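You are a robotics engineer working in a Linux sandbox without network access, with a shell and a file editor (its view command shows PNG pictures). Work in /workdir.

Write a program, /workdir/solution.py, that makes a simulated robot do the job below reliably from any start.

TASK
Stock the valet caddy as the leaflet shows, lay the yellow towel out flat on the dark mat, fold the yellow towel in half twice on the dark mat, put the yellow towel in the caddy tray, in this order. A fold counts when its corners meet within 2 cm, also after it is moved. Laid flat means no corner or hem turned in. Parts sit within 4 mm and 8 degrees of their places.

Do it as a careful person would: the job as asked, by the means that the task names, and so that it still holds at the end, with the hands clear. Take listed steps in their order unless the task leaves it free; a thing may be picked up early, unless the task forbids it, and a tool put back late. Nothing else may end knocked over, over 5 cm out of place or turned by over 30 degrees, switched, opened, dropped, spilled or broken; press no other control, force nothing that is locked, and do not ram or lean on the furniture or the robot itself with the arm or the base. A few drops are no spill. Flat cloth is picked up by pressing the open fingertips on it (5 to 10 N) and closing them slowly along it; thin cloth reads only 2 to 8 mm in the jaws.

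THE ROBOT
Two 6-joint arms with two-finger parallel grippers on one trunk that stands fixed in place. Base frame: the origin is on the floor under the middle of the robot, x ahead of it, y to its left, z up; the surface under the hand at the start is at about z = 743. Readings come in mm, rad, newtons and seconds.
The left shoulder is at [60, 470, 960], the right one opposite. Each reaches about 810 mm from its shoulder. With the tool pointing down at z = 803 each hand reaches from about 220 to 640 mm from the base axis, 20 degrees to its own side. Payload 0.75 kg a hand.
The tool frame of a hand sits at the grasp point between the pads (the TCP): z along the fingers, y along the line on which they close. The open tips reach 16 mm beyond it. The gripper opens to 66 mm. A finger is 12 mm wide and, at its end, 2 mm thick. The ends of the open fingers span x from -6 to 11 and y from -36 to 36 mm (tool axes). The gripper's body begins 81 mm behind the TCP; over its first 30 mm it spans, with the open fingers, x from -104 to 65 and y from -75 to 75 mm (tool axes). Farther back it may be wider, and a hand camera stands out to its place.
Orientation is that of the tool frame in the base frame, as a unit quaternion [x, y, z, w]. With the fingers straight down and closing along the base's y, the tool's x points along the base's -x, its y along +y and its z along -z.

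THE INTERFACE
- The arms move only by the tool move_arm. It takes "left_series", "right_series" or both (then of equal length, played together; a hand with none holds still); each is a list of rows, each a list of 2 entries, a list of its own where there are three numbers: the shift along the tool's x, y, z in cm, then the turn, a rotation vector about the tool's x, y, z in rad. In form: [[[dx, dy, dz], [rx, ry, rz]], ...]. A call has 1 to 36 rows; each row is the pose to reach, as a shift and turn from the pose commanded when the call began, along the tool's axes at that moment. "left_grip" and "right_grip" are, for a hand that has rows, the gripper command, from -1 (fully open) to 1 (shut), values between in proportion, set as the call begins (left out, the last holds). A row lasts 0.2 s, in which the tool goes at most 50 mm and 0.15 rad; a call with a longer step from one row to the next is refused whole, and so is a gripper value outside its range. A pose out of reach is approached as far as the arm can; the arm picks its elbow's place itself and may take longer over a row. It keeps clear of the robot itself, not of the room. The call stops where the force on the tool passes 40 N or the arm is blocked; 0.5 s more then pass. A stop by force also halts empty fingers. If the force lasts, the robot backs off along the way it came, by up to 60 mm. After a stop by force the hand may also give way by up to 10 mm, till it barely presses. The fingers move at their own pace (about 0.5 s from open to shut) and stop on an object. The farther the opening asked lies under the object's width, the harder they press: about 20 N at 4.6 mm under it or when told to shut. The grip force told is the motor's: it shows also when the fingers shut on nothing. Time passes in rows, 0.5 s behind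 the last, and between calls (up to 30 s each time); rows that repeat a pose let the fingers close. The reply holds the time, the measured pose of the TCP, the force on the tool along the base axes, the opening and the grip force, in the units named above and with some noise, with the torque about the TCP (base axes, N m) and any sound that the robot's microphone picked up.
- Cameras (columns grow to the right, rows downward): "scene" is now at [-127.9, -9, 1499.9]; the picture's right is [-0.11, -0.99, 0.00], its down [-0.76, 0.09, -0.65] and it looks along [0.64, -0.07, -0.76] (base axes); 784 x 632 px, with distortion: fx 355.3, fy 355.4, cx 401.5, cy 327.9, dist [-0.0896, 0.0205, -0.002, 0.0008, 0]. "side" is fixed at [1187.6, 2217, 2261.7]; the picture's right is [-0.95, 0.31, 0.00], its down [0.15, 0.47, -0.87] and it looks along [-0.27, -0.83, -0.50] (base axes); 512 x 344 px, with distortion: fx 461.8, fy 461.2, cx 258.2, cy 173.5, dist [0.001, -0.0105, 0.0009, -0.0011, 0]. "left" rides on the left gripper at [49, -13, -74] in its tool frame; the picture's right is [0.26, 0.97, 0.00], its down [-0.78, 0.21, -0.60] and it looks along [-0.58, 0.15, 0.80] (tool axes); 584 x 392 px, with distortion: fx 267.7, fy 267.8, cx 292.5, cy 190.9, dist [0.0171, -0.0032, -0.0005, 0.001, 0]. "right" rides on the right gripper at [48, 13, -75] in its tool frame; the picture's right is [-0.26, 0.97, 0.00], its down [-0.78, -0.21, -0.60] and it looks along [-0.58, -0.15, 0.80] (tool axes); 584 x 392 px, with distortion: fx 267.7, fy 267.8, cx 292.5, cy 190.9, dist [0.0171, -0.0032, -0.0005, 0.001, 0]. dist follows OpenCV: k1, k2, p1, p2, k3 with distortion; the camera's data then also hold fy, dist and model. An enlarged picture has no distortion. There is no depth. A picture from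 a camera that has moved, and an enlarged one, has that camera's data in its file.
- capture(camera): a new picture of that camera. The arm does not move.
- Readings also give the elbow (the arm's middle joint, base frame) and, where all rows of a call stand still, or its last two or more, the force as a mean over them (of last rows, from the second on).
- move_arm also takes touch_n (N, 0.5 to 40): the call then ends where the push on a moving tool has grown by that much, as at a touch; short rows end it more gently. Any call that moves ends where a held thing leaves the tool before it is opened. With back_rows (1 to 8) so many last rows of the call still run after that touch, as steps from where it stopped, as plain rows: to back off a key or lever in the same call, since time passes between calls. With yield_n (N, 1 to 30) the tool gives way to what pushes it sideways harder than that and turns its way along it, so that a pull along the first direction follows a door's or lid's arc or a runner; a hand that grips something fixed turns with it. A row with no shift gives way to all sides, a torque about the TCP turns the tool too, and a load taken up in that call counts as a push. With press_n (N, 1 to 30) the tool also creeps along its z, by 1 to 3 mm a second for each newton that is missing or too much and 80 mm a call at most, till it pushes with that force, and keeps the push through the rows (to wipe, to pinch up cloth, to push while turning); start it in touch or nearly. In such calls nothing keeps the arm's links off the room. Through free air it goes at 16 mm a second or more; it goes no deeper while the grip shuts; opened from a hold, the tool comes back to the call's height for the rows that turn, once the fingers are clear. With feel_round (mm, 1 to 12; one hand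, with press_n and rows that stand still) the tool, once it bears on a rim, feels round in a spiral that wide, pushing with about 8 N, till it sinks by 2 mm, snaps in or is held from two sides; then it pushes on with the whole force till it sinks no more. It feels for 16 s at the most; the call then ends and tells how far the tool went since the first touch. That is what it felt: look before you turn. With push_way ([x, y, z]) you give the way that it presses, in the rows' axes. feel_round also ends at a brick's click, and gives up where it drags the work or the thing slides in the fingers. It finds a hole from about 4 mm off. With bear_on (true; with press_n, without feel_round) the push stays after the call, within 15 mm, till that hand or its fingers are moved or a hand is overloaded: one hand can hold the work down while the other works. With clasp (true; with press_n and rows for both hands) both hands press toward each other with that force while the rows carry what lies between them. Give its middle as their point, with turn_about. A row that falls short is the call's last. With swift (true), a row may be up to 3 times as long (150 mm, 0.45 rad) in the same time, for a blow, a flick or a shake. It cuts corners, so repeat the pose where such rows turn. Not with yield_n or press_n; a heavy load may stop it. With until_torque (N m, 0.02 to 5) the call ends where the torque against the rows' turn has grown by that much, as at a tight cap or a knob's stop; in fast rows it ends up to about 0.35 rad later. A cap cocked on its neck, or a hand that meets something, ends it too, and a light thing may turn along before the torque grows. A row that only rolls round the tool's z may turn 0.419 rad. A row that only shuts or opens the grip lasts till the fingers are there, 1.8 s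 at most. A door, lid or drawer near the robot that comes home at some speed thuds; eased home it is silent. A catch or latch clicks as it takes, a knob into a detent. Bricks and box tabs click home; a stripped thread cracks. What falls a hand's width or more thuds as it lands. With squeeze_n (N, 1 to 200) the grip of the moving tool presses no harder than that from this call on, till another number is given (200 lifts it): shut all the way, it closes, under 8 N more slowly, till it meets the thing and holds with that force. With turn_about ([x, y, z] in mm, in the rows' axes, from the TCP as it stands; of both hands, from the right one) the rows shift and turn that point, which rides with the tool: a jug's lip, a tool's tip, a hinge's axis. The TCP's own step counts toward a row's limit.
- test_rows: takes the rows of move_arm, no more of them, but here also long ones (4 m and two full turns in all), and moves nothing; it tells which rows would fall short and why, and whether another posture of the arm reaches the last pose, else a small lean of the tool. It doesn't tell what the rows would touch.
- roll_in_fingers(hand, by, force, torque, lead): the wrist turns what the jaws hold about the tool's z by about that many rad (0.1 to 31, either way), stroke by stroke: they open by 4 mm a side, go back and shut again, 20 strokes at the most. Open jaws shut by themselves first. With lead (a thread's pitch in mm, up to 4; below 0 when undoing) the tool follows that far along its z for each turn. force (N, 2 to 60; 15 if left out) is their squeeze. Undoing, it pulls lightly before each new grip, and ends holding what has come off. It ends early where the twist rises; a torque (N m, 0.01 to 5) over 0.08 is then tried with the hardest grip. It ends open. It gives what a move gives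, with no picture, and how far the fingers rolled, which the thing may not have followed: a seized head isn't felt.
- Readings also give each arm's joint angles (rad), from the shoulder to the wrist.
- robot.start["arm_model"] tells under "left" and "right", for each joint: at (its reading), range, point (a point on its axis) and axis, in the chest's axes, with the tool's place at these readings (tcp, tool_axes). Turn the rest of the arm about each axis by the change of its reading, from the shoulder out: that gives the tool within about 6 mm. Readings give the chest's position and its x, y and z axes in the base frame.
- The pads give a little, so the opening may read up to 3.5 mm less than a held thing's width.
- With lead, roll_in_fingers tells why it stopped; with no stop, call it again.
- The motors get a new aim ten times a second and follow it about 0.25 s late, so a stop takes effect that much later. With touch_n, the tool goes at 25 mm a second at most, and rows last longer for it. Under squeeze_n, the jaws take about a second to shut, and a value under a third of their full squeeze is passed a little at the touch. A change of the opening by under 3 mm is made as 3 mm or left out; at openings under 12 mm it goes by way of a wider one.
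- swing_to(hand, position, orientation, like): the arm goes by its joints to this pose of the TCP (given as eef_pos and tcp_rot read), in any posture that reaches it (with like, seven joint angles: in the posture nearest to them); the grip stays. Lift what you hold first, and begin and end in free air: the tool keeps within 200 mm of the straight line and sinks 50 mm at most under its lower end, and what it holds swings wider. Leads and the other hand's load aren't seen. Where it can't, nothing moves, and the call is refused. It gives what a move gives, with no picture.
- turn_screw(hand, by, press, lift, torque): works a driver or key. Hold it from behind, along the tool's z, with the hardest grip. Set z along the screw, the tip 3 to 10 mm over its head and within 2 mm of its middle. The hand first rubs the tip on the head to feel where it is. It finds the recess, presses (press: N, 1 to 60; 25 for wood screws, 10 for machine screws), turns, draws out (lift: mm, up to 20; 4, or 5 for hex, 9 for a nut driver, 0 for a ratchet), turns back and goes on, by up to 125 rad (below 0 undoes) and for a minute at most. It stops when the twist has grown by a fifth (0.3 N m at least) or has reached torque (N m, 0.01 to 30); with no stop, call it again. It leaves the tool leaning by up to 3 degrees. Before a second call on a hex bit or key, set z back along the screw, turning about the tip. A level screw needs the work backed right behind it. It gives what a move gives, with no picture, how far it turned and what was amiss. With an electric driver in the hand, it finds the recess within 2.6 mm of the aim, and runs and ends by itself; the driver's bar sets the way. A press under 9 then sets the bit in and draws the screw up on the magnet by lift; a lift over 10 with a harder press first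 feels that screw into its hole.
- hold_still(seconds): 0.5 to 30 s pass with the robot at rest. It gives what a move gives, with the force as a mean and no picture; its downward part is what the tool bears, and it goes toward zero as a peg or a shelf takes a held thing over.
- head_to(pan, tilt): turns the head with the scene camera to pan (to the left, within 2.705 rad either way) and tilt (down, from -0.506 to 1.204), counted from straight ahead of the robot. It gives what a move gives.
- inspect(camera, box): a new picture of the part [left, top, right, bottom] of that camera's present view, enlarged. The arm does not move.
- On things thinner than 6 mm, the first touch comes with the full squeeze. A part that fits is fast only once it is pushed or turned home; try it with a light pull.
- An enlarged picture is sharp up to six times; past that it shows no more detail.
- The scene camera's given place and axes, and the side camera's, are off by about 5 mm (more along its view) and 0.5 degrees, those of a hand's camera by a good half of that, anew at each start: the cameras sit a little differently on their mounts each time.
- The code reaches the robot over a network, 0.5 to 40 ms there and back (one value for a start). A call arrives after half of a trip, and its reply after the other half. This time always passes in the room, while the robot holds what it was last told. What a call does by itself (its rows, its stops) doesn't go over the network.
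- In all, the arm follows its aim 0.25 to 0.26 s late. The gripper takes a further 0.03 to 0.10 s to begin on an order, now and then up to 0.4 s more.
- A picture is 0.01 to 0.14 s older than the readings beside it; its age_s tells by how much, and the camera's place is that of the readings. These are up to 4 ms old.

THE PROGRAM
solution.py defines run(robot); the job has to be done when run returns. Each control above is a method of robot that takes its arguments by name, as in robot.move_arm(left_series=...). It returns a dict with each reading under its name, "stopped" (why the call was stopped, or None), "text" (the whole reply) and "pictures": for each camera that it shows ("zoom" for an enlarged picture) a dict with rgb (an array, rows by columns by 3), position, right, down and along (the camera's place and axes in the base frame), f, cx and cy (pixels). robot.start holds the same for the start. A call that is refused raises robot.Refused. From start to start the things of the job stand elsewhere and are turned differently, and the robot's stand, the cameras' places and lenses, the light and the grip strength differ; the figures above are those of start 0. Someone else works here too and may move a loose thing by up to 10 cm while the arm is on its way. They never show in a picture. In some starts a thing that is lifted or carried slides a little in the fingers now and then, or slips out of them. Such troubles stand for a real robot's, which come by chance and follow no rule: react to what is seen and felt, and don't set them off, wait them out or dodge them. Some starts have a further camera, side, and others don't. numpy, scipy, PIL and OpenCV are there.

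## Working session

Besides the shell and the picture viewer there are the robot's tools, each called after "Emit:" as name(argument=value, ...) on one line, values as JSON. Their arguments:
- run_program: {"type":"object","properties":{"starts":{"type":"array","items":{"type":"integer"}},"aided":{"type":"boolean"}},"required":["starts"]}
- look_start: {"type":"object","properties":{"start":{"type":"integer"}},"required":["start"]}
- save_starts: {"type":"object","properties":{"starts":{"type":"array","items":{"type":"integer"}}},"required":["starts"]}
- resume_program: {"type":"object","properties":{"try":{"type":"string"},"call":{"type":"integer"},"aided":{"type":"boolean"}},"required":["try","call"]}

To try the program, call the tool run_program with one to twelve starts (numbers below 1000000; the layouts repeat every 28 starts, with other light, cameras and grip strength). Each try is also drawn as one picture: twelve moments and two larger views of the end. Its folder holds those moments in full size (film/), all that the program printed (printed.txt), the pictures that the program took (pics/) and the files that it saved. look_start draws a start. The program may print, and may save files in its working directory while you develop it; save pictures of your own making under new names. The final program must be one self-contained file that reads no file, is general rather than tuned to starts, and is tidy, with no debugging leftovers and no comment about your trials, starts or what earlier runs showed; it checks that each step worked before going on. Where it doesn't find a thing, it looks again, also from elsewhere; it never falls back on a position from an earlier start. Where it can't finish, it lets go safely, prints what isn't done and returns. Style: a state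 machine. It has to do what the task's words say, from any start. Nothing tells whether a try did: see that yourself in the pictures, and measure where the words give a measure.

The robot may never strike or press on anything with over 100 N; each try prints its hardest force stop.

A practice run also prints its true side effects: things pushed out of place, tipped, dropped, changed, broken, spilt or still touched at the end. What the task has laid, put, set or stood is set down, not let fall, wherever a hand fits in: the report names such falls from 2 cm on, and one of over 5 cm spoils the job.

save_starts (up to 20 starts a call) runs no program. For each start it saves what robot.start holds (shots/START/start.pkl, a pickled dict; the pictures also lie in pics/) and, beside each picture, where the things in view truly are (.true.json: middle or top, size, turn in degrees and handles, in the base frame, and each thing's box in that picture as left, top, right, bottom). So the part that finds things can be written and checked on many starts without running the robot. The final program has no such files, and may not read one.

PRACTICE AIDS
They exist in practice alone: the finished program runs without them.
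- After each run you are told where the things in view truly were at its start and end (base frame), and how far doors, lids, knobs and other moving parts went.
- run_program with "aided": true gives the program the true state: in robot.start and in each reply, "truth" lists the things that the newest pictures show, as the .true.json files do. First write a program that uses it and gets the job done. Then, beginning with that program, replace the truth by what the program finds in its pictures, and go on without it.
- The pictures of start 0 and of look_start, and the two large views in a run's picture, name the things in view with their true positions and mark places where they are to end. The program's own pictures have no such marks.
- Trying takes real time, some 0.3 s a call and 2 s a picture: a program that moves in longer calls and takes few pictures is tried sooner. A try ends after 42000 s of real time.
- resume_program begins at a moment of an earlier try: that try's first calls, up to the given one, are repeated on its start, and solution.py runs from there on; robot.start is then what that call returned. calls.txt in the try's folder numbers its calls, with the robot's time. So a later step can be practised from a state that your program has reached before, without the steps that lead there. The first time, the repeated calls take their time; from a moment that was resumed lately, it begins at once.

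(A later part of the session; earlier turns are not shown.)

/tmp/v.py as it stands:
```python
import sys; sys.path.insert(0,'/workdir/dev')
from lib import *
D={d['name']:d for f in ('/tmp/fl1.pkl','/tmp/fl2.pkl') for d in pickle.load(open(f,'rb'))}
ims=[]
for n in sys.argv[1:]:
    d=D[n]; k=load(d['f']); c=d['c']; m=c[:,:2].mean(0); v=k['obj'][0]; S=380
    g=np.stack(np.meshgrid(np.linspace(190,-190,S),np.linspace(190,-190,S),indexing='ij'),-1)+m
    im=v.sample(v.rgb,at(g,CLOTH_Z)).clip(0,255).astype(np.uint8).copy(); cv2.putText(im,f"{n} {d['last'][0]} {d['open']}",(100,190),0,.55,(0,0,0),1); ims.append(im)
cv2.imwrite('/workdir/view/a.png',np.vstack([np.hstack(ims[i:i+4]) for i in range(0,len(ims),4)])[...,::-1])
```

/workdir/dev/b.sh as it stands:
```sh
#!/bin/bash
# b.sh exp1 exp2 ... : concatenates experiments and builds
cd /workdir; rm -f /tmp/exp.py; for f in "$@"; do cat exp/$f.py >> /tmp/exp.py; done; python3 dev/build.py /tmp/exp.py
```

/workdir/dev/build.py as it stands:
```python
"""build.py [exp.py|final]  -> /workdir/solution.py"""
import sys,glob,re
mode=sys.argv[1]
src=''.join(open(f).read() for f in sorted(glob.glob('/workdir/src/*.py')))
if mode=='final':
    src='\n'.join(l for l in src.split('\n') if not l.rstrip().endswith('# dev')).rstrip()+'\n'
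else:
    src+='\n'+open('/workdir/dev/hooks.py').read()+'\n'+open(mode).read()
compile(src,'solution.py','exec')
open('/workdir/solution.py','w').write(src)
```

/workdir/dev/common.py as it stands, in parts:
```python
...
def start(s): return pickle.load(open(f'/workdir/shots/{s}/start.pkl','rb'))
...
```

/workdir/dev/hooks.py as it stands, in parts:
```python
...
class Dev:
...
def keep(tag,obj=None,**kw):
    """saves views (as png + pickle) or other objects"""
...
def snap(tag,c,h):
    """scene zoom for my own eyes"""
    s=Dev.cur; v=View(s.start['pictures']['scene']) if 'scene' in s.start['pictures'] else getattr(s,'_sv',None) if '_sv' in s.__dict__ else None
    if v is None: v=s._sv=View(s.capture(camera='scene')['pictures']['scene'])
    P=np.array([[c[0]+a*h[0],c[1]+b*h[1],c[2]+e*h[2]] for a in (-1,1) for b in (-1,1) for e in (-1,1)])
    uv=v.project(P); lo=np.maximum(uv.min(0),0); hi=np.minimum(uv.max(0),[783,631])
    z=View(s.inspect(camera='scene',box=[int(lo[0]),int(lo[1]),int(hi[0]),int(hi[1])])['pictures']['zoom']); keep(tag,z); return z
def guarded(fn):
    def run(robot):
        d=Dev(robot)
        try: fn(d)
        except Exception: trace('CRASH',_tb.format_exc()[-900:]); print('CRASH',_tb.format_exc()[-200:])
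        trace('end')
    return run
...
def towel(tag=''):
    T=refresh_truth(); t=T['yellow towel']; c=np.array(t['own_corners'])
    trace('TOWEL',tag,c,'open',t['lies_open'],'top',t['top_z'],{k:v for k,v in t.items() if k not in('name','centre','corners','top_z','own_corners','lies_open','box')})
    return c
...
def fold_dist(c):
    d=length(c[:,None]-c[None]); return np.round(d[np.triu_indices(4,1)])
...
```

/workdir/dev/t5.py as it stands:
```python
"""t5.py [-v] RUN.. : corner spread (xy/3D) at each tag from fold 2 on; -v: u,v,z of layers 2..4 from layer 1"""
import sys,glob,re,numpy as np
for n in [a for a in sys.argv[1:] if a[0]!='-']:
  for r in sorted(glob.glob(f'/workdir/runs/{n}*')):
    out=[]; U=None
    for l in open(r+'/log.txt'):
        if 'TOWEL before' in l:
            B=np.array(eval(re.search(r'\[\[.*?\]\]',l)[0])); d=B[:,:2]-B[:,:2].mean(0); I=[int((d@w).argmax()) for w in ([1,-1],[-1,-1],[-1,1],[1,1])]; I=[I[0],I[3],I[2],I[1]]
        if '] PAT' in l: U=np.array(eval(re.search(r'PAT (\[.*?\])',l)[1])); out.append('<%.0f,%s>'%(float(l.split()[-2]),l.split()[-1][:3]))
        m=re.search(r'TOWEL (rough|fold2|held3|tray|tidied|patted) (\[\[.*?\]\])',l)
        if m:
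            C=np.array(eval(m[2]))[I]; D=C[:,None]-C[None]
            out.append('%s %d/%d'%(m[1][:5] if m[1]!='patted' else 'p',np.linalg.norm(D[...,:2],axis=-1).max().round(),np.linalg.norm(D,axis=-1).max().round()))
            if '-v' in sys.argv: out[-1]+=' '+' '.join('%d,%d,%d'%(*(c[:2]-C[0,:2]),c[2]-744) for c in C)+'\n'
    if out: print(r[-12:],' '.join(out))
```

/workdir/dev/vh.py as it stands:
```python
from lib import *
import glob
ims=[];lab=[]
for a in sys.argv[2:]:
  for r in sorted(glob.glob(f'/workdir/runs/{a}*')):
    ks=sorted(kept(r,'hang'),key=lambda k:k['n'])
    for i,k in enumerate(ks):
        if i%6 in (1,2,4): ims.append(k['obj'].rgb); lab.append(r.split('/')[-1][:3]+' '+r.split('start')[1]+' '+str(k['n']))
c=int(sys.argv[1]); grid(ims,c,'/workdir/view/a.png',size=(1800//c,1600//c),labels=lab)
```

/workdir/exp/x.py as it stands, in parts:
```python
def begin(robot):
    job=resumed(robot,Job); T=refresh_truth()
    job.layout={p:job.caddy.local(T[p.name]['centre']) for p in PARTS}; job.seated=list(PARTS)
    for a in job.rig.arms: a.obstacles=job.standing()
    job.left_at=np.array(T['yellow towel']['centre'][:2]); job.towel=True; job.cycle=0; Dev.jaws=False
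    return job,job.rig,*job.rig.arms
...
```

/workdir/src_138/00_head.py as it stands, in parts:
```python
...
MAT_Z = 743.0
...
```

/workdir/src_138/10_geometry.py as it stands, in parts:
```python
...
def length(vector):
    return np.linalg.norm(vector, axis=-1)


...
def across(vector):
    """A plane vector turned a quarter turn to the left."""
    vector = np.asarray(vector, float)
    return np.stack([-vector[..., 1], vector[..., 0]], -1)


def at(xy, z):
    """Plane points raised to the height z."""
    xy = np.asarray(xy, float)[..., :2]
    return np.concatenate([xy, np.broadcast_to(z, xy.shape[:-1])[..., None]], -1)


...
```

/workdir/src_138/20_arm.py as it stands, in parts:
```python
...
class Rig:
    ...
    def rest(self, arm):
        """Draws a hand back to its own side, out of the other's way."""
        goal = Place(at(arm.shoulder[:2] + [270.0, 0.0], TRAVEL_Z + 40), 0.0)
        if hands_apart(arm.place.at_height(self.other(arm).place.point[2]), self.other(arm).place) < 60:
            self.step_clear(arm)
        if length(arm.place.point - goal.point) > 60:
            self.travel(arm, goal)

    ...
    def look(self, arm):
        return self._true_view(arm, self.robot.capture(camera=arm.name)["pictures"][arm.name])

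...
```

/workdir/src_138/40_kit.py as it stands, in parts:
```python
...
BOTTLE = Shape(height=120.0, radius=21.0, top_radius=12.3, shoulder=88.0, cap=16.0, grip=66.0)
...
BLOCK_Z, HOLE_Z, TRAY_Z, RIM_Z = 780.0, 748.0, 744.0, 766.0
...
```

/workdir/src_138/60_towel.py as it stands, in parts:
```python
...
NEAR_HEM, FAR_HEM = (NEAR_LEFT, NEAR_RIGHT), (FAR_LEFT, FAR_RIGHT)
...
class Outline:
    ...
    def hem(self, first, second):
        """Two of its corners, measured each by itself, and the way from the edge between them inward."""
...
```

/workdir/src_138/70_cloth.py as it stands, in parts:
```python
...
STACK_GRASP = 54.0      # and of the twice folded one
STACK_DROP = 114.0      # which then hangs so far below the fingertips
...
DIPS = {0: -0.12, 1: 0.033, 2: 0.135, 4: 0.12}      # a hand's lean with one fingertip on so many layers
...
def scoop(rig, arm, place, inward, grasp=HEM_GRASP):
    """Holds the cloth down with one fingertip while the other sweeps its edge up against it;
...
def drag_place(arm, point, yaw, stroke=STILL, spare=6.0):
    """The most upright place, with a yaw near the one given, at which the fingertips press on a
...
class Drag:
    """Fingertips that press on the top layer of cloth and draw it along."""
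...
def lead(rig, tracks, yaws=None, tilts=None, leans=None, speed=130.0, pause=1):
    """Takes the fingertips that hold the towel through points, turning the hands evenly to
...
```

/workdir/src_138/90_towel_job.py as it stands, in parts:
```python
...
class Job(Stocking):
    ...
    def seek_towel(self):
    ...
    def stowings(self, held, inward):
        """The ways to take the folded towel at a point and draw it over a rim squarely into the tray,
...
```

View /workdir/view/a.png

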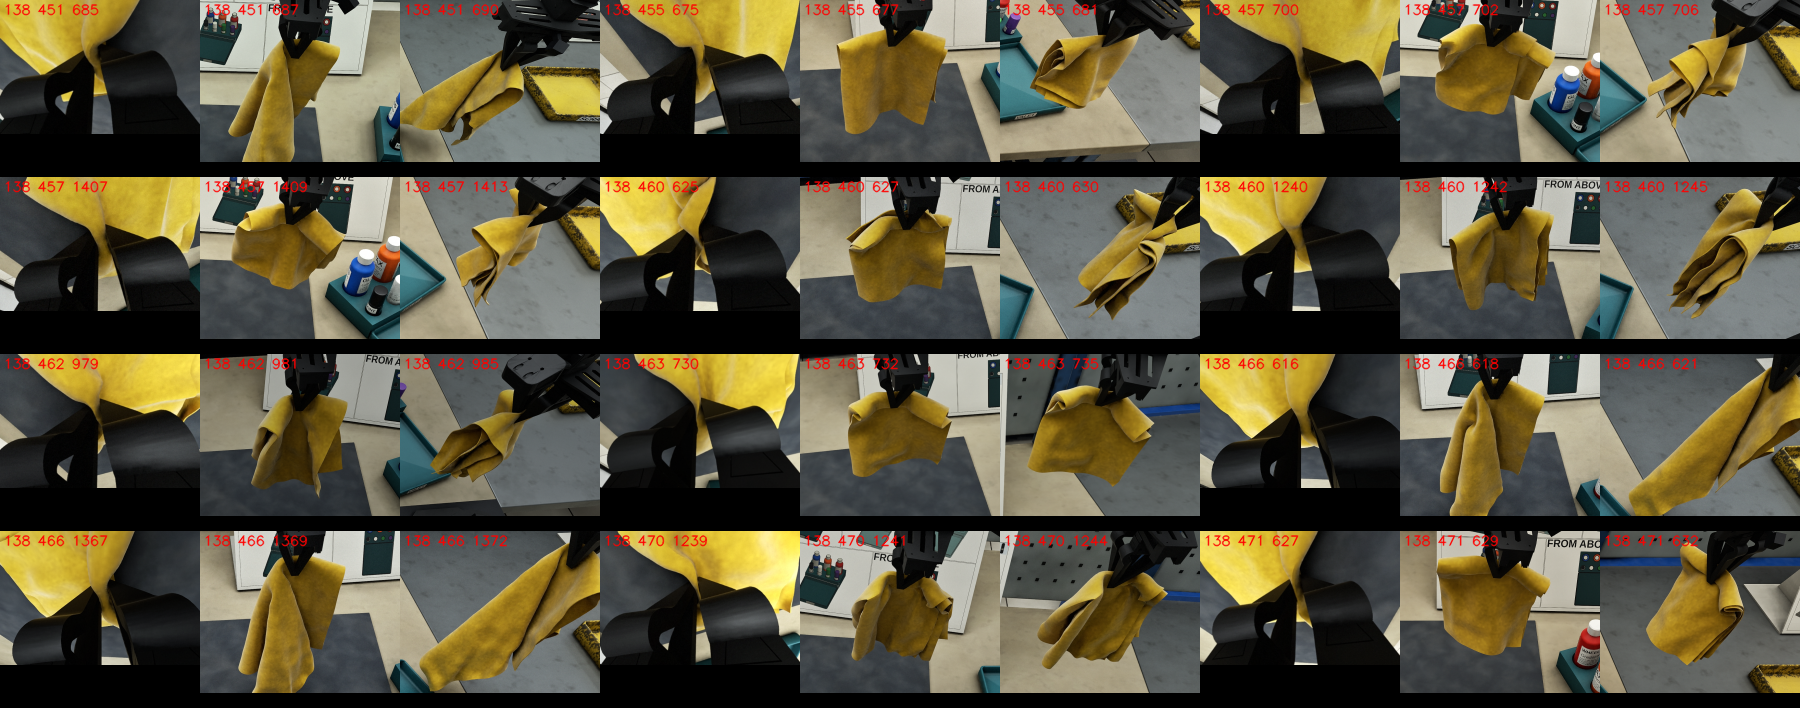

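```bash
cd /workdir; cat exp/x.py; ls exp; cat > exp/z2.py <<'E'

_main = main
def main(robot):
    if robot.start['time'] < 5: return _main(robot)
    job,rig,L,R=begin(robot); B=np.array([[592.0,122.0,751.0],[581.0,-185.0,748.0],[265.0,-171.0,746.0],[277.0,147.0,744.0]]); Dev.before=B; job.layered=True; Dev.jaws=False
    d=B[:,:2]-B[:,:2].mean(0); I=[int((d@w).argmax()) for w in ([1,-1],[-1,-1],[-1,1],[1,1])]
    job.seek_towel(); rig.rest(L)
    corners, inward = job.towel.hem(*NEAR_HEM)
    DIPS[4]=V.get('dip',0.12); global PRESS; 
    spot=np.mean(corners,0)+V.get('left',0)*across(inward)
    if V.get('flatten'):
        with Drag(rig,R,drag_place(R,at(spot+V['flatten']*inward,MAT_Z+6),0.0),30.0): pass
    PRESS=V.get('press',6.0)
    place,last,way=next(job.stowings(spot+(STACK_GRASP+V.get('more',0))*inward,inward))
    held=scoop(rig,R,place,inward,STACK_GRASP); w0=R.width; keep('hang',rig.look(R)); keep('hang',rig.look(R))
    drop=STACK_DROP; high = HOLE_Z + BOTTLE.height + drop + 45
    lead(rig, {R: [at(held + 20 * inward, MAT_Z + 0.5 * drop), at(held + 0.6 * drop * inward, MAT_Z + drop), at(held + 0.6 * drop * inward, high)]}, tilts={R:place.tilt}, speed=90)
    c=towel('hung')[I]; snap('hang',R.place.tip-[0,0,60],(90,90,70))
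    print(V,'width',w0,R.width,'dist',np.round(length(c-R.place.tip)),'spread',fold_dist(c))
run=guarded(main)
E
cat > dev/v.sh <<'E'
#!/bin/bash
cd /workdir; echo "V=dict($1)" > exp/v.py; dev/b.sh res x full v ${2:-z2}
E
chmod +x dev/v.sh; dev/v.sh "dip=0.06"
```

```text
def begin(robot):
    job=resumed(robot,Job); T=refresh_truth()
    job.layout={p:job.caddy.local(T[p.name]['centre']) for p in PARTS}; job.seated=list(PARTS)
    for a in job.rig.arms: a.obstacles=job.standing()
    job.left_at=np.array(T['yellow towel']['centre'][:2]); job.towel=True; job.cycle=0; Dev.jaws=False
    return job,job.rig,*job.rig.arms
def VARIANT(job): return 0
def top_view(job,tag='end',h=180):
    job.rig.go({a:a.within_reach(Place(at([300,330*a.side],950.),a.place.yaw)) for a in job.rig.arms})
    c=towel(tag); trace('FOLD',fold_dist(c)); T=Dev.cur.T['yellow towel']; snap('p',at(np.array(T['centre']),750.),(h,h,10))
def examine(*a): pass
base.py
c1.py
c2.py
cl.py
cm.py
e1.py
e2.py
e2b.py
e3.py
e4.py
e5.py
full.py
p1.py
res.py
s1.py
s2.py
s3.py
s4.py
s5.py
s6.py
s7.py
s8.py
stock.py
t1.py
t2.py
tw.py
x.py
x1.py
x10.py
x2.py
x3.py
x4.py
x5.py
x6.py
x7.py
x8.py
x9.py
x_105.py
x_old.py
y1.py
y2.py
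z1.py
```

Emit:
resume_program(try="137_start433", call=679, aided=true)

```text
start 433: the program ran to its end; ended at 1113 s after 27 calls; force stops 0; side effects: valet towel is still touched; picture: runs/140_start433/film.png
truly, at the start (base frame, mm): valet caddy middle [350.0, -482.0, 760.0], turned 6.0 degrees; glass cleaner bottle middle [272.0, 342.0, 800.0], turned -94.0 degrees; wax bottle middle [360.0, 210.0, 800.0], turned 155.0 degrees; wheel cleaner bottle middle [410.0, 448.0, 800.0], turned 47.0 degrees; touch-up paint stick middle [240.0, 403.0, 782.0], turned 166.0 degrees; lacquer stick middle [335.0, 344.0, 782.0], turned -30.0 degrees; door seal stick middle [299.0, 216.0, 782.0], turned 44.0 degrees; lock oil stick middle [335.0, 411.0, 782.0], turned 80.0 degrees; yellow towel middle [571.0, 299.0, 755.0], its own corners [[570.0, 306.0, 741.0], [650.0, 271.0, 741.0], [536.0, 232.0, 763.0], [431.0, 387.0, 741.0]], 31% lying open; dark mat top [435.0, -60.0, 743.0], turned -90.0 degrees; caddy tray top [356.0, -541.0, 744.0], turned 6.0 degrees
truly, at the end (base frame, mm): valet caddy middle [350.0, -482.0, 760.0], turned 6.0 degrees; glass cleaner bottle middle [270.0, -364.0, 808.0], turned -177.0 degrees; wax bottle middle [335.0, -356.0, 808.0], turned 84.0 degrees; wheel cleaner bottle middle [403.0, -349.0, 808.0], turned 85.0 degrees; touch-up paint stick middle [266.0, -422.0, 790.0], turned 177.0 degrees; lacquer stick middle [318.0, -417.0, 790.0], turned -30.0 degrees; door seal stick middle [368.0, -411.0, 790.0], turned 66.0 degrees; lock oil stick middle [418.0, -406.0, 790.0], turned 110.0 degrees; yellow towel middle [403.0, -122.0, 985.0], its own corners [[421.0, -198.0, 937.0], [375.0, -184.0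, 906.0], [387.0, -189.0, 905.0], [411.0, -193.0, 926.0]], 8% lying open; dark mat top [435.0, -60.0, 743.0], turned -90.0 degrees; caddy tray top [356.0, -541.0, 744.0], turned 6.0 degrees
{'dip': 0.06} width 4.7 4.7 dist [140. 141. 124. 119.] spread [10. 41. 55. 34. 48. 14.]
```

```bash
cd /workdir; dev/v.sh "dip=0.12,flatten=9"
```

```text
(no output)
```

Emit:
resume_program(try="137_start433", call=679, aided=true)

```text
start 433: the program ran to its end; ended at 1135 s after 37 calls; force stops 0; side effects: valet towel is still touched; picture: runs/141_start433/film.png
truly, at the start (base frame, mm): valet caddy middle [350.0, -482.0, 760.0], turned 6.0 degrees; glass cleaner bottle middle [272.0, 342.0, 800.0], turned -94.0 degrees; wax bottle middle [360.0, 210.0, 800.0], turned 155.0 degrees; wheel cleaner bottle middle [410.0, 448.0, 800.0], turned 47.0 degrees; touch-up paint stick middle [240.0, 403.0, 782.0], turned 166.0 degrees; lacquer stick middle [335.0, 344.0, 782.0], turned -30.0 degrees; door seal stick middle [299.0, 216.0, 782.0], turned 44.0 degrees; lock oil stick middle [335.0, 411.0, 782.0], turned 80.0 degrees; yellow towel middle [571.0, 299.0, 755.0], its own corners [[570.0, 306.0, 741.0], [650.0, 271.0, 741.0], [536.0, 232.0, 763.0], [431.0, 387.0, 741.0]], 31% lying open; dark mat top [435.0, -60.0, 743.0], turned -90.0 degrees; caddy tray top [356.0, -541.0, 744.0], turned 6.0 degrees
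truly, at the end (base frame, mm): valet caddy middle [350.0, -482.0, 760.0], turned 6.0 degrees; glass cleaner bottle middle [270.0, -364.0, 808.0], turned -177.0 degrees; wax bottle middle [335.0, -356.0, 808.0], turned 84.0 degrees; wheel cleaner bottle middle [403.0, -349.0, 808.0], turned 85.0 degrees; touch-up paint stick middle [266.0, -422.0, 790.0], turned 177.0 degrees; lacquer stick middle [318.0, -417.0, 790.0], turned -30.0 degrees; door seal stick middle [368.0, -411.0, 790.0], turned 66.0 degrees; lock oil stick middle [418.0, -406.0, 790.0], turned 110.0 degrees; yellow towel middle [406.0, -125.0, 975.0], its own corners [[439.0, -197.0, 937.0], [366.0, -181.0, 890.0], [371.0, -181.0, 893.0], [421.0, -198.0, 916.0]], 8% lying open; dark mat top [435.0, -60.0, 743.0], turned -90.0 degrees; caddy tray top [356.0, -541.0, 744.0], turned 6.0 degrees
{'dip': 0.12, 'flatten': 9} width 7.8 7.4 dist [152. 148. 133. 120.] spread [ 6. 63. 88. 58. 82. 27.]
```

```bash
cd /workdir; dev/v.sh "dip=0.18"
```

```text
(no output)
```

Emit:
resume_program(try="137_start433", call=679, aided=true)

```text
start 433: the program ran to its end; ended at 1112 s after 27 calls; force stops 0; side effects: valet towel is still touched; picture: runs/142_start433/film.png
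truly, at the start (base frame, mm): valet caddy middle [350.0, -482.0, 760.0], turned 6.0 degrees; glass cleaner bottle middle [272.0, 342.0, 800.0], turned -94.0 degrees; wax bottle middle [360.0, 210.0, 800.0], turned 155.0 degrees; wheel cleaner bottle middle [410.0, 448.0, 800.0], turned 47.0 degrees; touch-up paint stick middle [240.0, 403.0, 782.0], turned 166.0 degrees; lacquer stick middle [335.0, 344.0, 782.0], turned -30.0 degrees; door seal stick middle [299.0, 216.0, 782.0], turned 44.0 degrees; lock oil stick middle [335.0, 411.0, 782.0], turned 80.0 degrees; yellow towel middle [571.0, 299.0, 755.0], its own corners [[570.0, 306.0, 741.0], [650.0, 271.0, 741.0], [536.0, 232.0, 763.0], [431.0, 387.0, 741.0]], 31% lying open; dark mat top [435.0, -60.0, 743.0], turned -90.0 degrees; caddy tray top [356.0, -541.0, 744.0], turned 6.0 degrees
truly, at the end (base frame, mm): valet caddy middle [350.0, -482.0, 760.0], turned 6.0 degrees; glass cleaner bottle middle [270.0, -364.0, 808.0], turned -177.0 degrees; wax bottle middle [335.0, -356.0, 808.0], turned 84.0 degrees; wheel cleaner bottle middle [403.0, -349.0, 808.0], turned 85.0 degrees; touch-up paint stick middle [266.0, -422.0, 790.0], turned 177.0 degrees; lacquer stick middle [318.0, -417.0, 790.0], turned -30.0 degrees; door seal stick middle [368.0, -411.0, 790.0], turned 66.0 degrees; lock oil stick middle [418.0, -406.0, 790.0], turned 110.0 degrees; yellow towel middle [404.0, -106.0, 927.0], its own corners [[426.0, -175.0, 926.0], [378.0, -195.0, 888.0], [378.0, -22.0, 782.0], [470.0, -60.0, 800.0]], 16% lying open; caddy tray top [356.0, -541.0, 744.0], turned 6.0 degrees
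{'dip': 0.18} width 6.6 6.6 dist [161. 237. 221. 120.] spread [146. 143.  73.  22. 163. 151.]
```

```bash
cd /workdir; dev/v.sh "dip=0.08,more=9"
```

```text
(no output)
```

Emit:
resume_program(try="137_start433", call=679, aided=true)

```text
start 433: the program ran to its end; ended at 1114 s after 28 calls; force stops 0; side effects: valet towel is still touched; picture: runs/143_start433/film.png
truly, at the start (base frame, mm): valet caddy middle [350.0, -482.0, 760.0], turned 6.0 degrees; glass cleaner bottle middle [272.0, 342.0, 800.0], turned -94.0 degrees; wax bottle middle [360.0, 210.0, 800.0], turned 155.0 degrees; wheel cleaner bottle middle [410.0, 448.0, 800.0], turned 47.0 degrees; touch-up paint stick middle [240.0, 403.0, 782.0], turned 166.0 degrees; lacquer stick middle [335.0, 344.0, 782.0], turned -30.0 degrees; door seal stick middle [299.0, 216.0, 782.0], turned 44.0 degrees; lock oil stick middle [335.0, 411.0, 782.0], turned 80.0 degrees; yellow towel middle [571.0, 299.0, 755.0], its own corners [[570.0, 306.0, 741.0], [650.0, 271.0, 741.0], [536.0, 232.0, 763.0], [431.0, 387.0, 741.0]], 31% lying open; dark mat top [435.0, -60.0, 743.0], turned -90.0 degrees; caddy tray top [356.0, -541.0, 744.0], turned 6.0 degrees
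truly, at the end (base frame, mm): valet caddy middle [350.0, -482.0, 760.0], turned 6.0 degrees; glass cleaner bottle middle [270.0, -364.0, 808.0], turned -177.0 degrees; wax bottle middle [335.0, -356.0, 808.0], turned 84.0 degrees; wheel cleaner bottle middle [403.0, -349.0, 808.0], turned 85.0 degrees; touch-up paint stick middle [266.0, -422.0, 790.0], turned 177.0 degrees; lacquer stick middle [318.0, -417.0, 790.0], turned -30.0 degrees; door seal stick middle [368.0, -411.0, 790.0], turned 66.0 degrees; lock oil stick middle [418.0, -406.0, 790.0], turned 110.0 degrees; yellow towel middle [414.0, -123.0, 986.0], its own corners [[427.0, -198.0, 933.0], [393.0, -173.0, 898.0], [396.0, -182.0, 903.0], [416.0, -190.0, 924.0]], 9% lying open; dark mat top [435.0, -60.0, 743.0], turned -90.0 degrees; caddy tray top [356.0, -541.0, 744.0], turned 6.0 degrees
{'dip': 0.08, 'more': 9} width 9.0 9.0 dist [143. 141. 126. 124.] spread [11. 39. 55. 31. 46. 16.]
```

```bash
cd /workdir/dev; python3 vh.py 4 140 141 142 143
```

```text
(no output)
```

View /workdir/view/a.png

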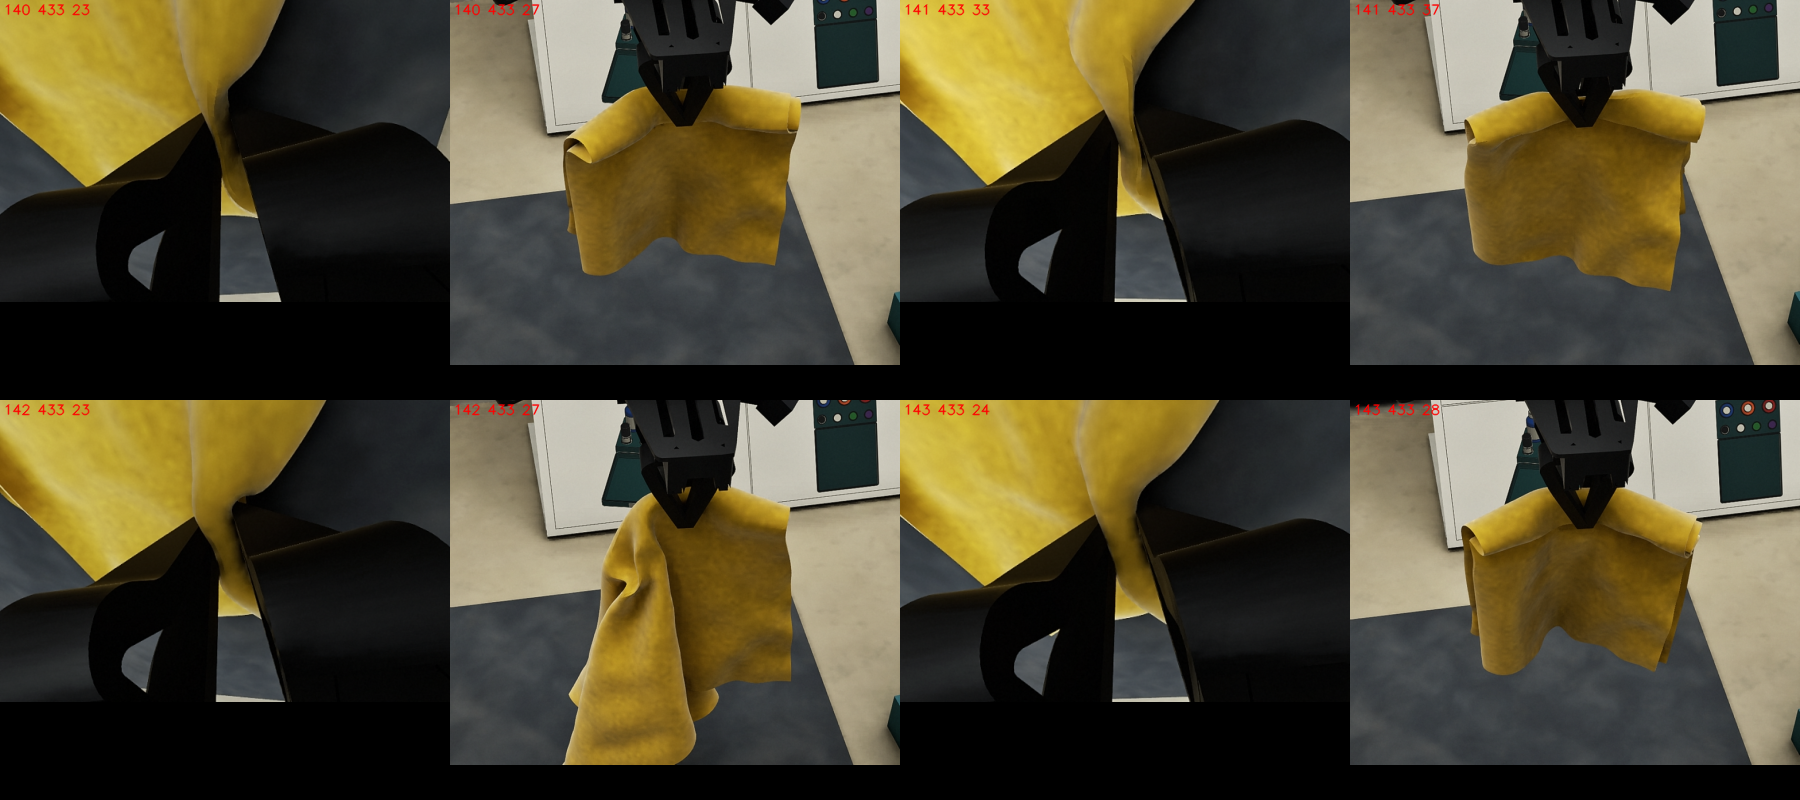

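```bash
cd /workdir; dev/v.sh "dip=0.02,more=4"
```

```text
(no output)
```

Emit:
resume_program(try="137_start433", call=679, aided=true)

```text
start 433: the program ran to its end; ended at 1113 s after 27 calls; force stops 0; side effects: valet towel is still touched; picture: runs/144_start433/film.png
truly, at the start (base frame, mm): valet caddy middle [350.0, -482.0, 760.0], turned 6.0 degrees; glass cleaner bottle middle [272.0, 342.0, 800.0], turned -94.0 degrees; wax bottle middle [360.0, 210.0, 800.0], turned 155.0 degrees; wheel cleaner bottle middle [410.0, 448.0, 800.0], turned 47.0 degrees; touch-up paint stick middle [240.0, 403.0, 782.0], turned 166.0 degrees; lacquer stick middle [335.0, 344.0, 782.0], turned -30.0 degrees; door seal stick middle [299.0, 216.0, 782.0], turned 44.0 degrees; lock oil stick middle [335.0, 411.0, 782.0], turned 80.0 degrees; yellow towel middle [571.0, 299.0, 755.0], its own corners [[570.0, 306.0, 741.0], [650.0, 271.0, 741.0], [536.0, 232.0, 763.0], [431.0, 387.0, 741.0]], 31% lying open; dark mat top [435.0, -60.0, 743.0], turned -90.0 degrees; caddy tray top [356.0, -541.0, 744.0], turned 6.0 degrees
truly, at the end (base frame, mm): valet caddy middle [350.0, -482.0, 760.0], turned 6.0 degrees; glass cleaner bottle middle [270.0, -364.0, 808.0], turned -177.0 degrees; wax bottle middle [335.0, -356.0, 808.0], turned 84.0 degrees; wheel cleaner bottle middle [403.0, -349.0, 808.0], turned 85.0 degrees; touch-up paint stick middle [266.0, -422.0, 790.0], turned 177.0 degrees; lacquer stick middle [318.0, -417.0, 790.0], turned -30.0 degrees; door seal stick middle [368.0, -411.0, 790.0], turned 66.0 degrees; lock oil stick middle [418.0, -406.0, 790.0], turned 110.0 degrees; yellow towel middle [411.0, -121.0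, 989.0], its own corners [[437.0, -196.0, 940.0], [402.0, -190.0, 908.0], [412.0, -189.0, 911.0], [434.0, -189.0, 929.0]], 8% lying open; dark mat top [435.0, -60.0, 743.0], turned -90.0 degrees; caddy tray top [356.0, -541.0, 744.0], turned 6.0 degrees
{'dip': 0.02, 'more': 4} width 5.5 5.5 dist [141. 138. 124. 121.] spread [11. 39. 48. 28. 38. 13.]
```

```bash
cd /workdir; dev/v.sh "dip=-0.03,more=4"
```

```text
(no output)
```

Emit:
resume_program(try="137_start433", call=679, aided=true)

```text
start 433: the program ran to its end; ended at 1114 s after 28 calls; force stops 0; side effects: valet towel is still touched; picture: runs/145_start433/film.png
truly, at the start (base frame, mm): valet caddy middle [350.0, -482.0, 760.0], turned 6.0 degrees; glass cleaner bottle middle [272.0, 342.0, 800.0], turned -94.0 degrees; wax bottle middle [360.0, 210.0, 800.0], turned 155.0 degrees; wheel cleaner bottle middle [410.0, 448.0, 800.0], turned 47.0 degrees; touch-up paint stick middle [240.0, 403.0, 782.0], turned 166.0 degrees; lacquer stick middle [335.0, 344.0, 782.0], turned -30.0 degrees; door seal stick middle [299.0, 216.0, 782.0], turned 44.0 degrees; lock oil stick middle [335.0, 411.0, 782.0], turned 80.0 degrees; yellow towel middle [571.0, 299.0, 755.0], its own corners [[570.0, 306.0, 741.0], [650.0, 271.0, 741.0], [536.0, 232.0, 763.0], [431.0, 387.0, 741.0]], 31% lying open; dark mat top [435.0, -60.0, 743.0], turned -90.0 degrees; caddy tray top [356.0, -541.0, 744.0], turned 6.0 degrees
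truly, at the end (base frame, mm): valet caddy middle [350.0, -482.0, 760.0], turned 6.0 degrees; glass cleaner bottle middle [270.0, -364.0, 808.0], turned -177.0 degrees; wax bottle middle [335.0, -356.0, 808.0], turned 84.0 degrees; wheel cleaner bottle middle [403.0, -349.0, 808.0], turned 85.0 degrees; touch-up paint stick middle [266.0, -422.0, 790.0], turned 177.0 degrees; lacquer stick middle [318.0, -417.0, 790.0], turned -30.0 degrees; door seal stick middle [368.0, -411.0, 790.0], turned 66.0 degrees; lock oil stick middle [418.0, -406.0, 790.0], turned 110.0 degrees; yellow towel middle [408.0, -122.0, 967.0], its own corners [[412.0, -204.0, 943.0], [365.0, -190.0, 879.0], [380.0, -184.0, 887.0], [417.0, -177.0, 896.0]], 10% lying open; dark mat top [435.0, -60.0, 743.0], turned -90.0 degrees; caddy tray top [356.0, -541.0, 744.0], turned 6.0 degrees
{'dip': -0.03, 'more': 4} width 3.1 3.1 dist [170. 157. 143. 118.] spread [19. 56. 81. 38. 67. 54.]
```

```bash
cd /workdir/dev; python3 vh.py 4 144 145; python3 sq.py 138; python3 t3.py 138; python3 t5.py 138
```

```text
448 D O 479:81 STRETCH 512:82 STRETCH !hands would meet 524:82 STRETCH 560:85 STRETCH 586:85 D !it was laid D !by a corner D O 724:95 STRETCH 757:92 STRETCH 788:88 STRETCH 821:89 STRETCH 852:92 STRETCH 886:92 S 925:94 T 978:85 STRETCH 1006:85 STRETCH 1034:84 STRETCH 1065:84 STRETCH 1097:84 S 1135:88 STRETCH 1166:91 STRETCH 1196:94 T 1234:87 STRETCH 1264:86 STRETCH 1292:86 STRETCH 1322:86 STRETCH 1354:86 STRETCH 1388:87 4126r
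450 D O 462:99 F1 MATCH_ONCE F2 !to be seen D !catch the towel D !catch the towel D !it was laid D O 771:88 STRETCH 802:89 STRETCH 830:94 STRETCH 864:95 S 905:94 T 946:98 STRETCH 975:98 STRETCH 1006:96 STRETCH 1036:99 STRETCH 1069:98 S 1104:95 T 1164:91 STRETCH 1197:95 STRETCH 1228:95 S 1263:93 T 1300:98 STRETCH 1333:98 STRETCH 1364:96 STRETCH 1392:96 4325r
451 D O 490:93 STRETCH 523:97 F1 MATCH_ONCE F2 MATCH_AGAIN ST C !in the tray D D !catch the towel D !by a corner D !it was laid D !towel stands out D O 940:90 STRETCH 969:90 STRETCH 998:90 STRETCH 1030:90 STRETCH 1060:92 STRETCH 1090:92 S 1133:95 T 1171:87 STRETCH 1205:92 STRETCH 1241:94 STRETCH 1273:94 STRETCH 1307:93 4004r
455 D O 458:94 STRETCH 487:95 STRETCH 519:97 F1 MATCH_ONCE F2 MATCH_AGAIN ST C DONE D D !by a corner D O 912:93 STRETCH 944:92 STRETCH 976:92 STRETCH 1005:93 STRETCH 1035:93 S 1073:90 STRETCH 1110:91 STRETCH 1138:85 STRETCH 1169:87 STRETCH 1204:89 S 1246:94 T 1286:99 F1 MATCH_ONCE 4352r
457 D O 474:92 STRETCH 506:97 STRETCH 540:97 F1 MATCH_ONCE F2 MATCH_AGAIN ST C DONE D D O 874:95 STRETCH 904:95 STRETCH !hands would meet 916:95 STRETCH 944:96 S 983:95 T !out of reach 1000:95 STRETCH 1036:95 S 1073:95 T !out of reach 1092:95 STRETCH 1126:95 S 1165:96 T !out of reach 1182:96 STRETCH 1214:97 STRETCH 1248:97 F1 MATCH_ONCE F2 MATCH_AGAIN ST C DONE 4448r
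460 D O 467:97 F1 MATCH_ONCE F2 MATCH_AGAIN ST C DONE D D !it was laid D O 804:99 F1 MATCH_ONCE F2 !to be seen D !hand fell short D O 1087:98 F1 MATCH_ONCE F2 MATCH_AGAIN ST C DONE 4568r
462 D O 463:88 STRETCH 497:91 STRETCH 529:96 S 570:92 STRETCH 603:92 STRETCH 635:95 T 682:94 STRETCH 716:94 STRETCH 747:96 S 782:94 STRETCH 813:98 F1 MATCH_ONCE F2 MATCH_AGAIN ST C !too far apart D D !it was laid D O 1209:89 STRETCH 1239:89 STRETCH 1271:89 STRETCH 1299:87 STRETCH 1330:88 4119r
463 !where it was D O 512:97 STRETCH 544:99 F1 MATCH_ONCE F2 MATCH_AGAIN ST C DONE D D !towel stands out D O 963:91 STRETCH 993:92 STRETCH 1023:92 STRETCH 1054:93 STRETCH 1085:92 S 1123:94 STRETCH 1161:96 T 1201:91 STRETCH 1232:90 STRETCH 1258:97 F1 MATCH_ONCE 4204r
465 !in the fingers !where it was !where it was !where it was !where it was !to be seen !where it was 698r
466 D O 466:99 F1 MATCH_ONCE F2 MATCH_AGAIN ST C !in the tray D D O 747:92 STRETCH 783:91 STRETCH 816:89 STRETCH 850:91 STRETCH 879:93 STRETCH 909:95 S 955:95 T 997:82 STRETCH !hands would meet 1009:82 STRETCH 1039:84 STRETCH 1068:80 STRETCH 1095:79 STRETCH !hands would meet 1108:79 S 1149:90 STRETCH 1181:96 T 1217:98 F1 MATCH_ONCE F2 MATCH_AGAIN ST C !in the tray 4095r
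470 D O 472:81 STRETCH 504:86 STRETCH 539:91 STRETCH 573:94 S 613:90 STRETCH 648:91 STRETCH 681:93 S 720:98 T 759:88 STRETCH !hands would meet 769:88 STRETCH 796:91 STRETCH 825:92 S 862:89 STRETCH 893:80 STRETCH 924:82 STRETCH 955:82 D O 1041:97 F1 MATCH_ONCE F2 MATCH_AGAIN ST C DONE 3889r
471 D O 460:99 F1 MATCH_ONCE F2 MATCH_AGAIN ST C DONE D D !it was laid D !by a corner D O 838:87 STRETCH 870:91 STRETCH 903:91 STRETCH 936:93 S 972:94 STRETCH 1003:93 T 1053:95 STRETCH 1086:95 STRETCH 1120:97 S 1159:94 T 1198:98 STRETCH 1229:95 STRETCH 1260:96 S 1295:96 F1 MATCH_ONCE 4367r
138_start450 r9.2 r3.3 l0.0 l0.0 l1.3 z3,4=28,28 far(-1,8) >(25,-21) seen
138_start451 r3.2 l2.9 z3,4=13,18 far(41,-5) >(41,-16) rough 51/52 F2 42,-15 46,-7 41,-30 z10 tray 139/139 tray
138_start455 r5.1 l0.0 l1.9 z3,4=11,7 far(-7,14) >(-2,4) rough 20/29 F2 1,9 1,5 2,1 z15 tray 39/39 tidied 36/52 DONE
138_start457 r2.0 l2.6 z3,4=7,2 far(68,3) >(59,-13) rough 73/74 F2 61,-14 68,-16 56,-41 z14 tray 32/34 tidied 24/27 DONE
138_start457 r2.6 l3.0 z3,4=27,1 far(-33,20) >(-17,0) rough 42/42 F2 -11,2 12,13 8,-4 z20 tray 21/23 tidied 20/21 DONE
138_start460 r2.0 l8.2 z3,4=21,1 far(0,2) >(-1,0) rough 210/210 F2 -1,6 -3,0 -138,-156 z10 tray 187/187 tidied 186/186 DONE
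138_start460 r2.6 l4.0 z3,4=27,18 far(4,3) >(4,-2) seen
138_start460 r2.6 l2.3 z3,4=22,23 far(-4,16) >(-3,12) rough 14/17 F2 -1,15 0,12 -6,16 z7 tray 23/23 tidied 20/35 DONE
138_start462 r2.2 l2.4 z3,4=11,18 far(3,-7) >(0,-8) rough 27/31 F2 2,-8 -22,-14 -8,-11 z8 tray 62/62 apart
138_start463 r2.1 l1.9 z3,4=14,6 far(-7,4) >(-6,-2) rough 29/30 F2 -5,-1 -21,-12 6,-13 z10 tray 27/29 tidied 19/19 DONE
138_start466 r2.8 l1.9 z3,4=17,4 far(-3,4) >(-3,4) rough 14/23 F2 -2,9 -5,9 -7,9 z12 tray 105/107 tray
138_start466 r2.6 l1.8 z3,4=8,17 far(0,-2) >(-2,-2) rough 25/28 F2 -3,4 -5,-8 -11,-9 z13 tray 96/97 tray
138_start470 r3.7 l1.8 z3,4=15,13 far(9,4) >(16,-6) rough 35/36 F2 24,-3 11,-2 29,-20 z8 tray 49/49 tidied 31/37 DONE
138_start471 r2.4 l2.2 z3,4=21,12 far(-9,12) >(-7,2) rough 13/17 F2 -2,7 3,6 2,5 z12 tray 3/12 tidied 7/12 DONE
138_start451 rough 52/53 fold2 51/52 held3 51/52 tray 139/139
138_start455 rough 20/29 fold2 9/16 held3 10/15 tray 39/39 tidie 36/52
138_start457 rough 74/74 fold2 70/70 held3 69/70 tray 33/35 tidie 24/27 rough 42/42 fold2 25/26 held3 26/27 tray 21/24 tidie 21/21
138_start460 rough 211/211 fold2 212/212 held3 196/196 tray 188/188 tidie 186/186 rough 15/18 fold2 17/18 held3 17/18 tray 24/24 tidie 21/36
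138_start462 rough 28/31 fold2 26/31 held3 25/30 tray 62/63
138_start463 rough 29/30 fold2 27/27 held3 24/25 tray 27/30 tidie 19/20
138_start466 rough 14/24 fold2 11/16 held3 11/13 tray 105/108 rough 26/29 fold2 15/18 held3 15/17 tray 96/97
138_start470 rough 35/36 fold2 35/36 held3 35/35 tray 49/50 tidie 32/38
138_start471 rough 13/18 fold2 7/12 held3 8/13 tray 3/12 tidie 8/12
```

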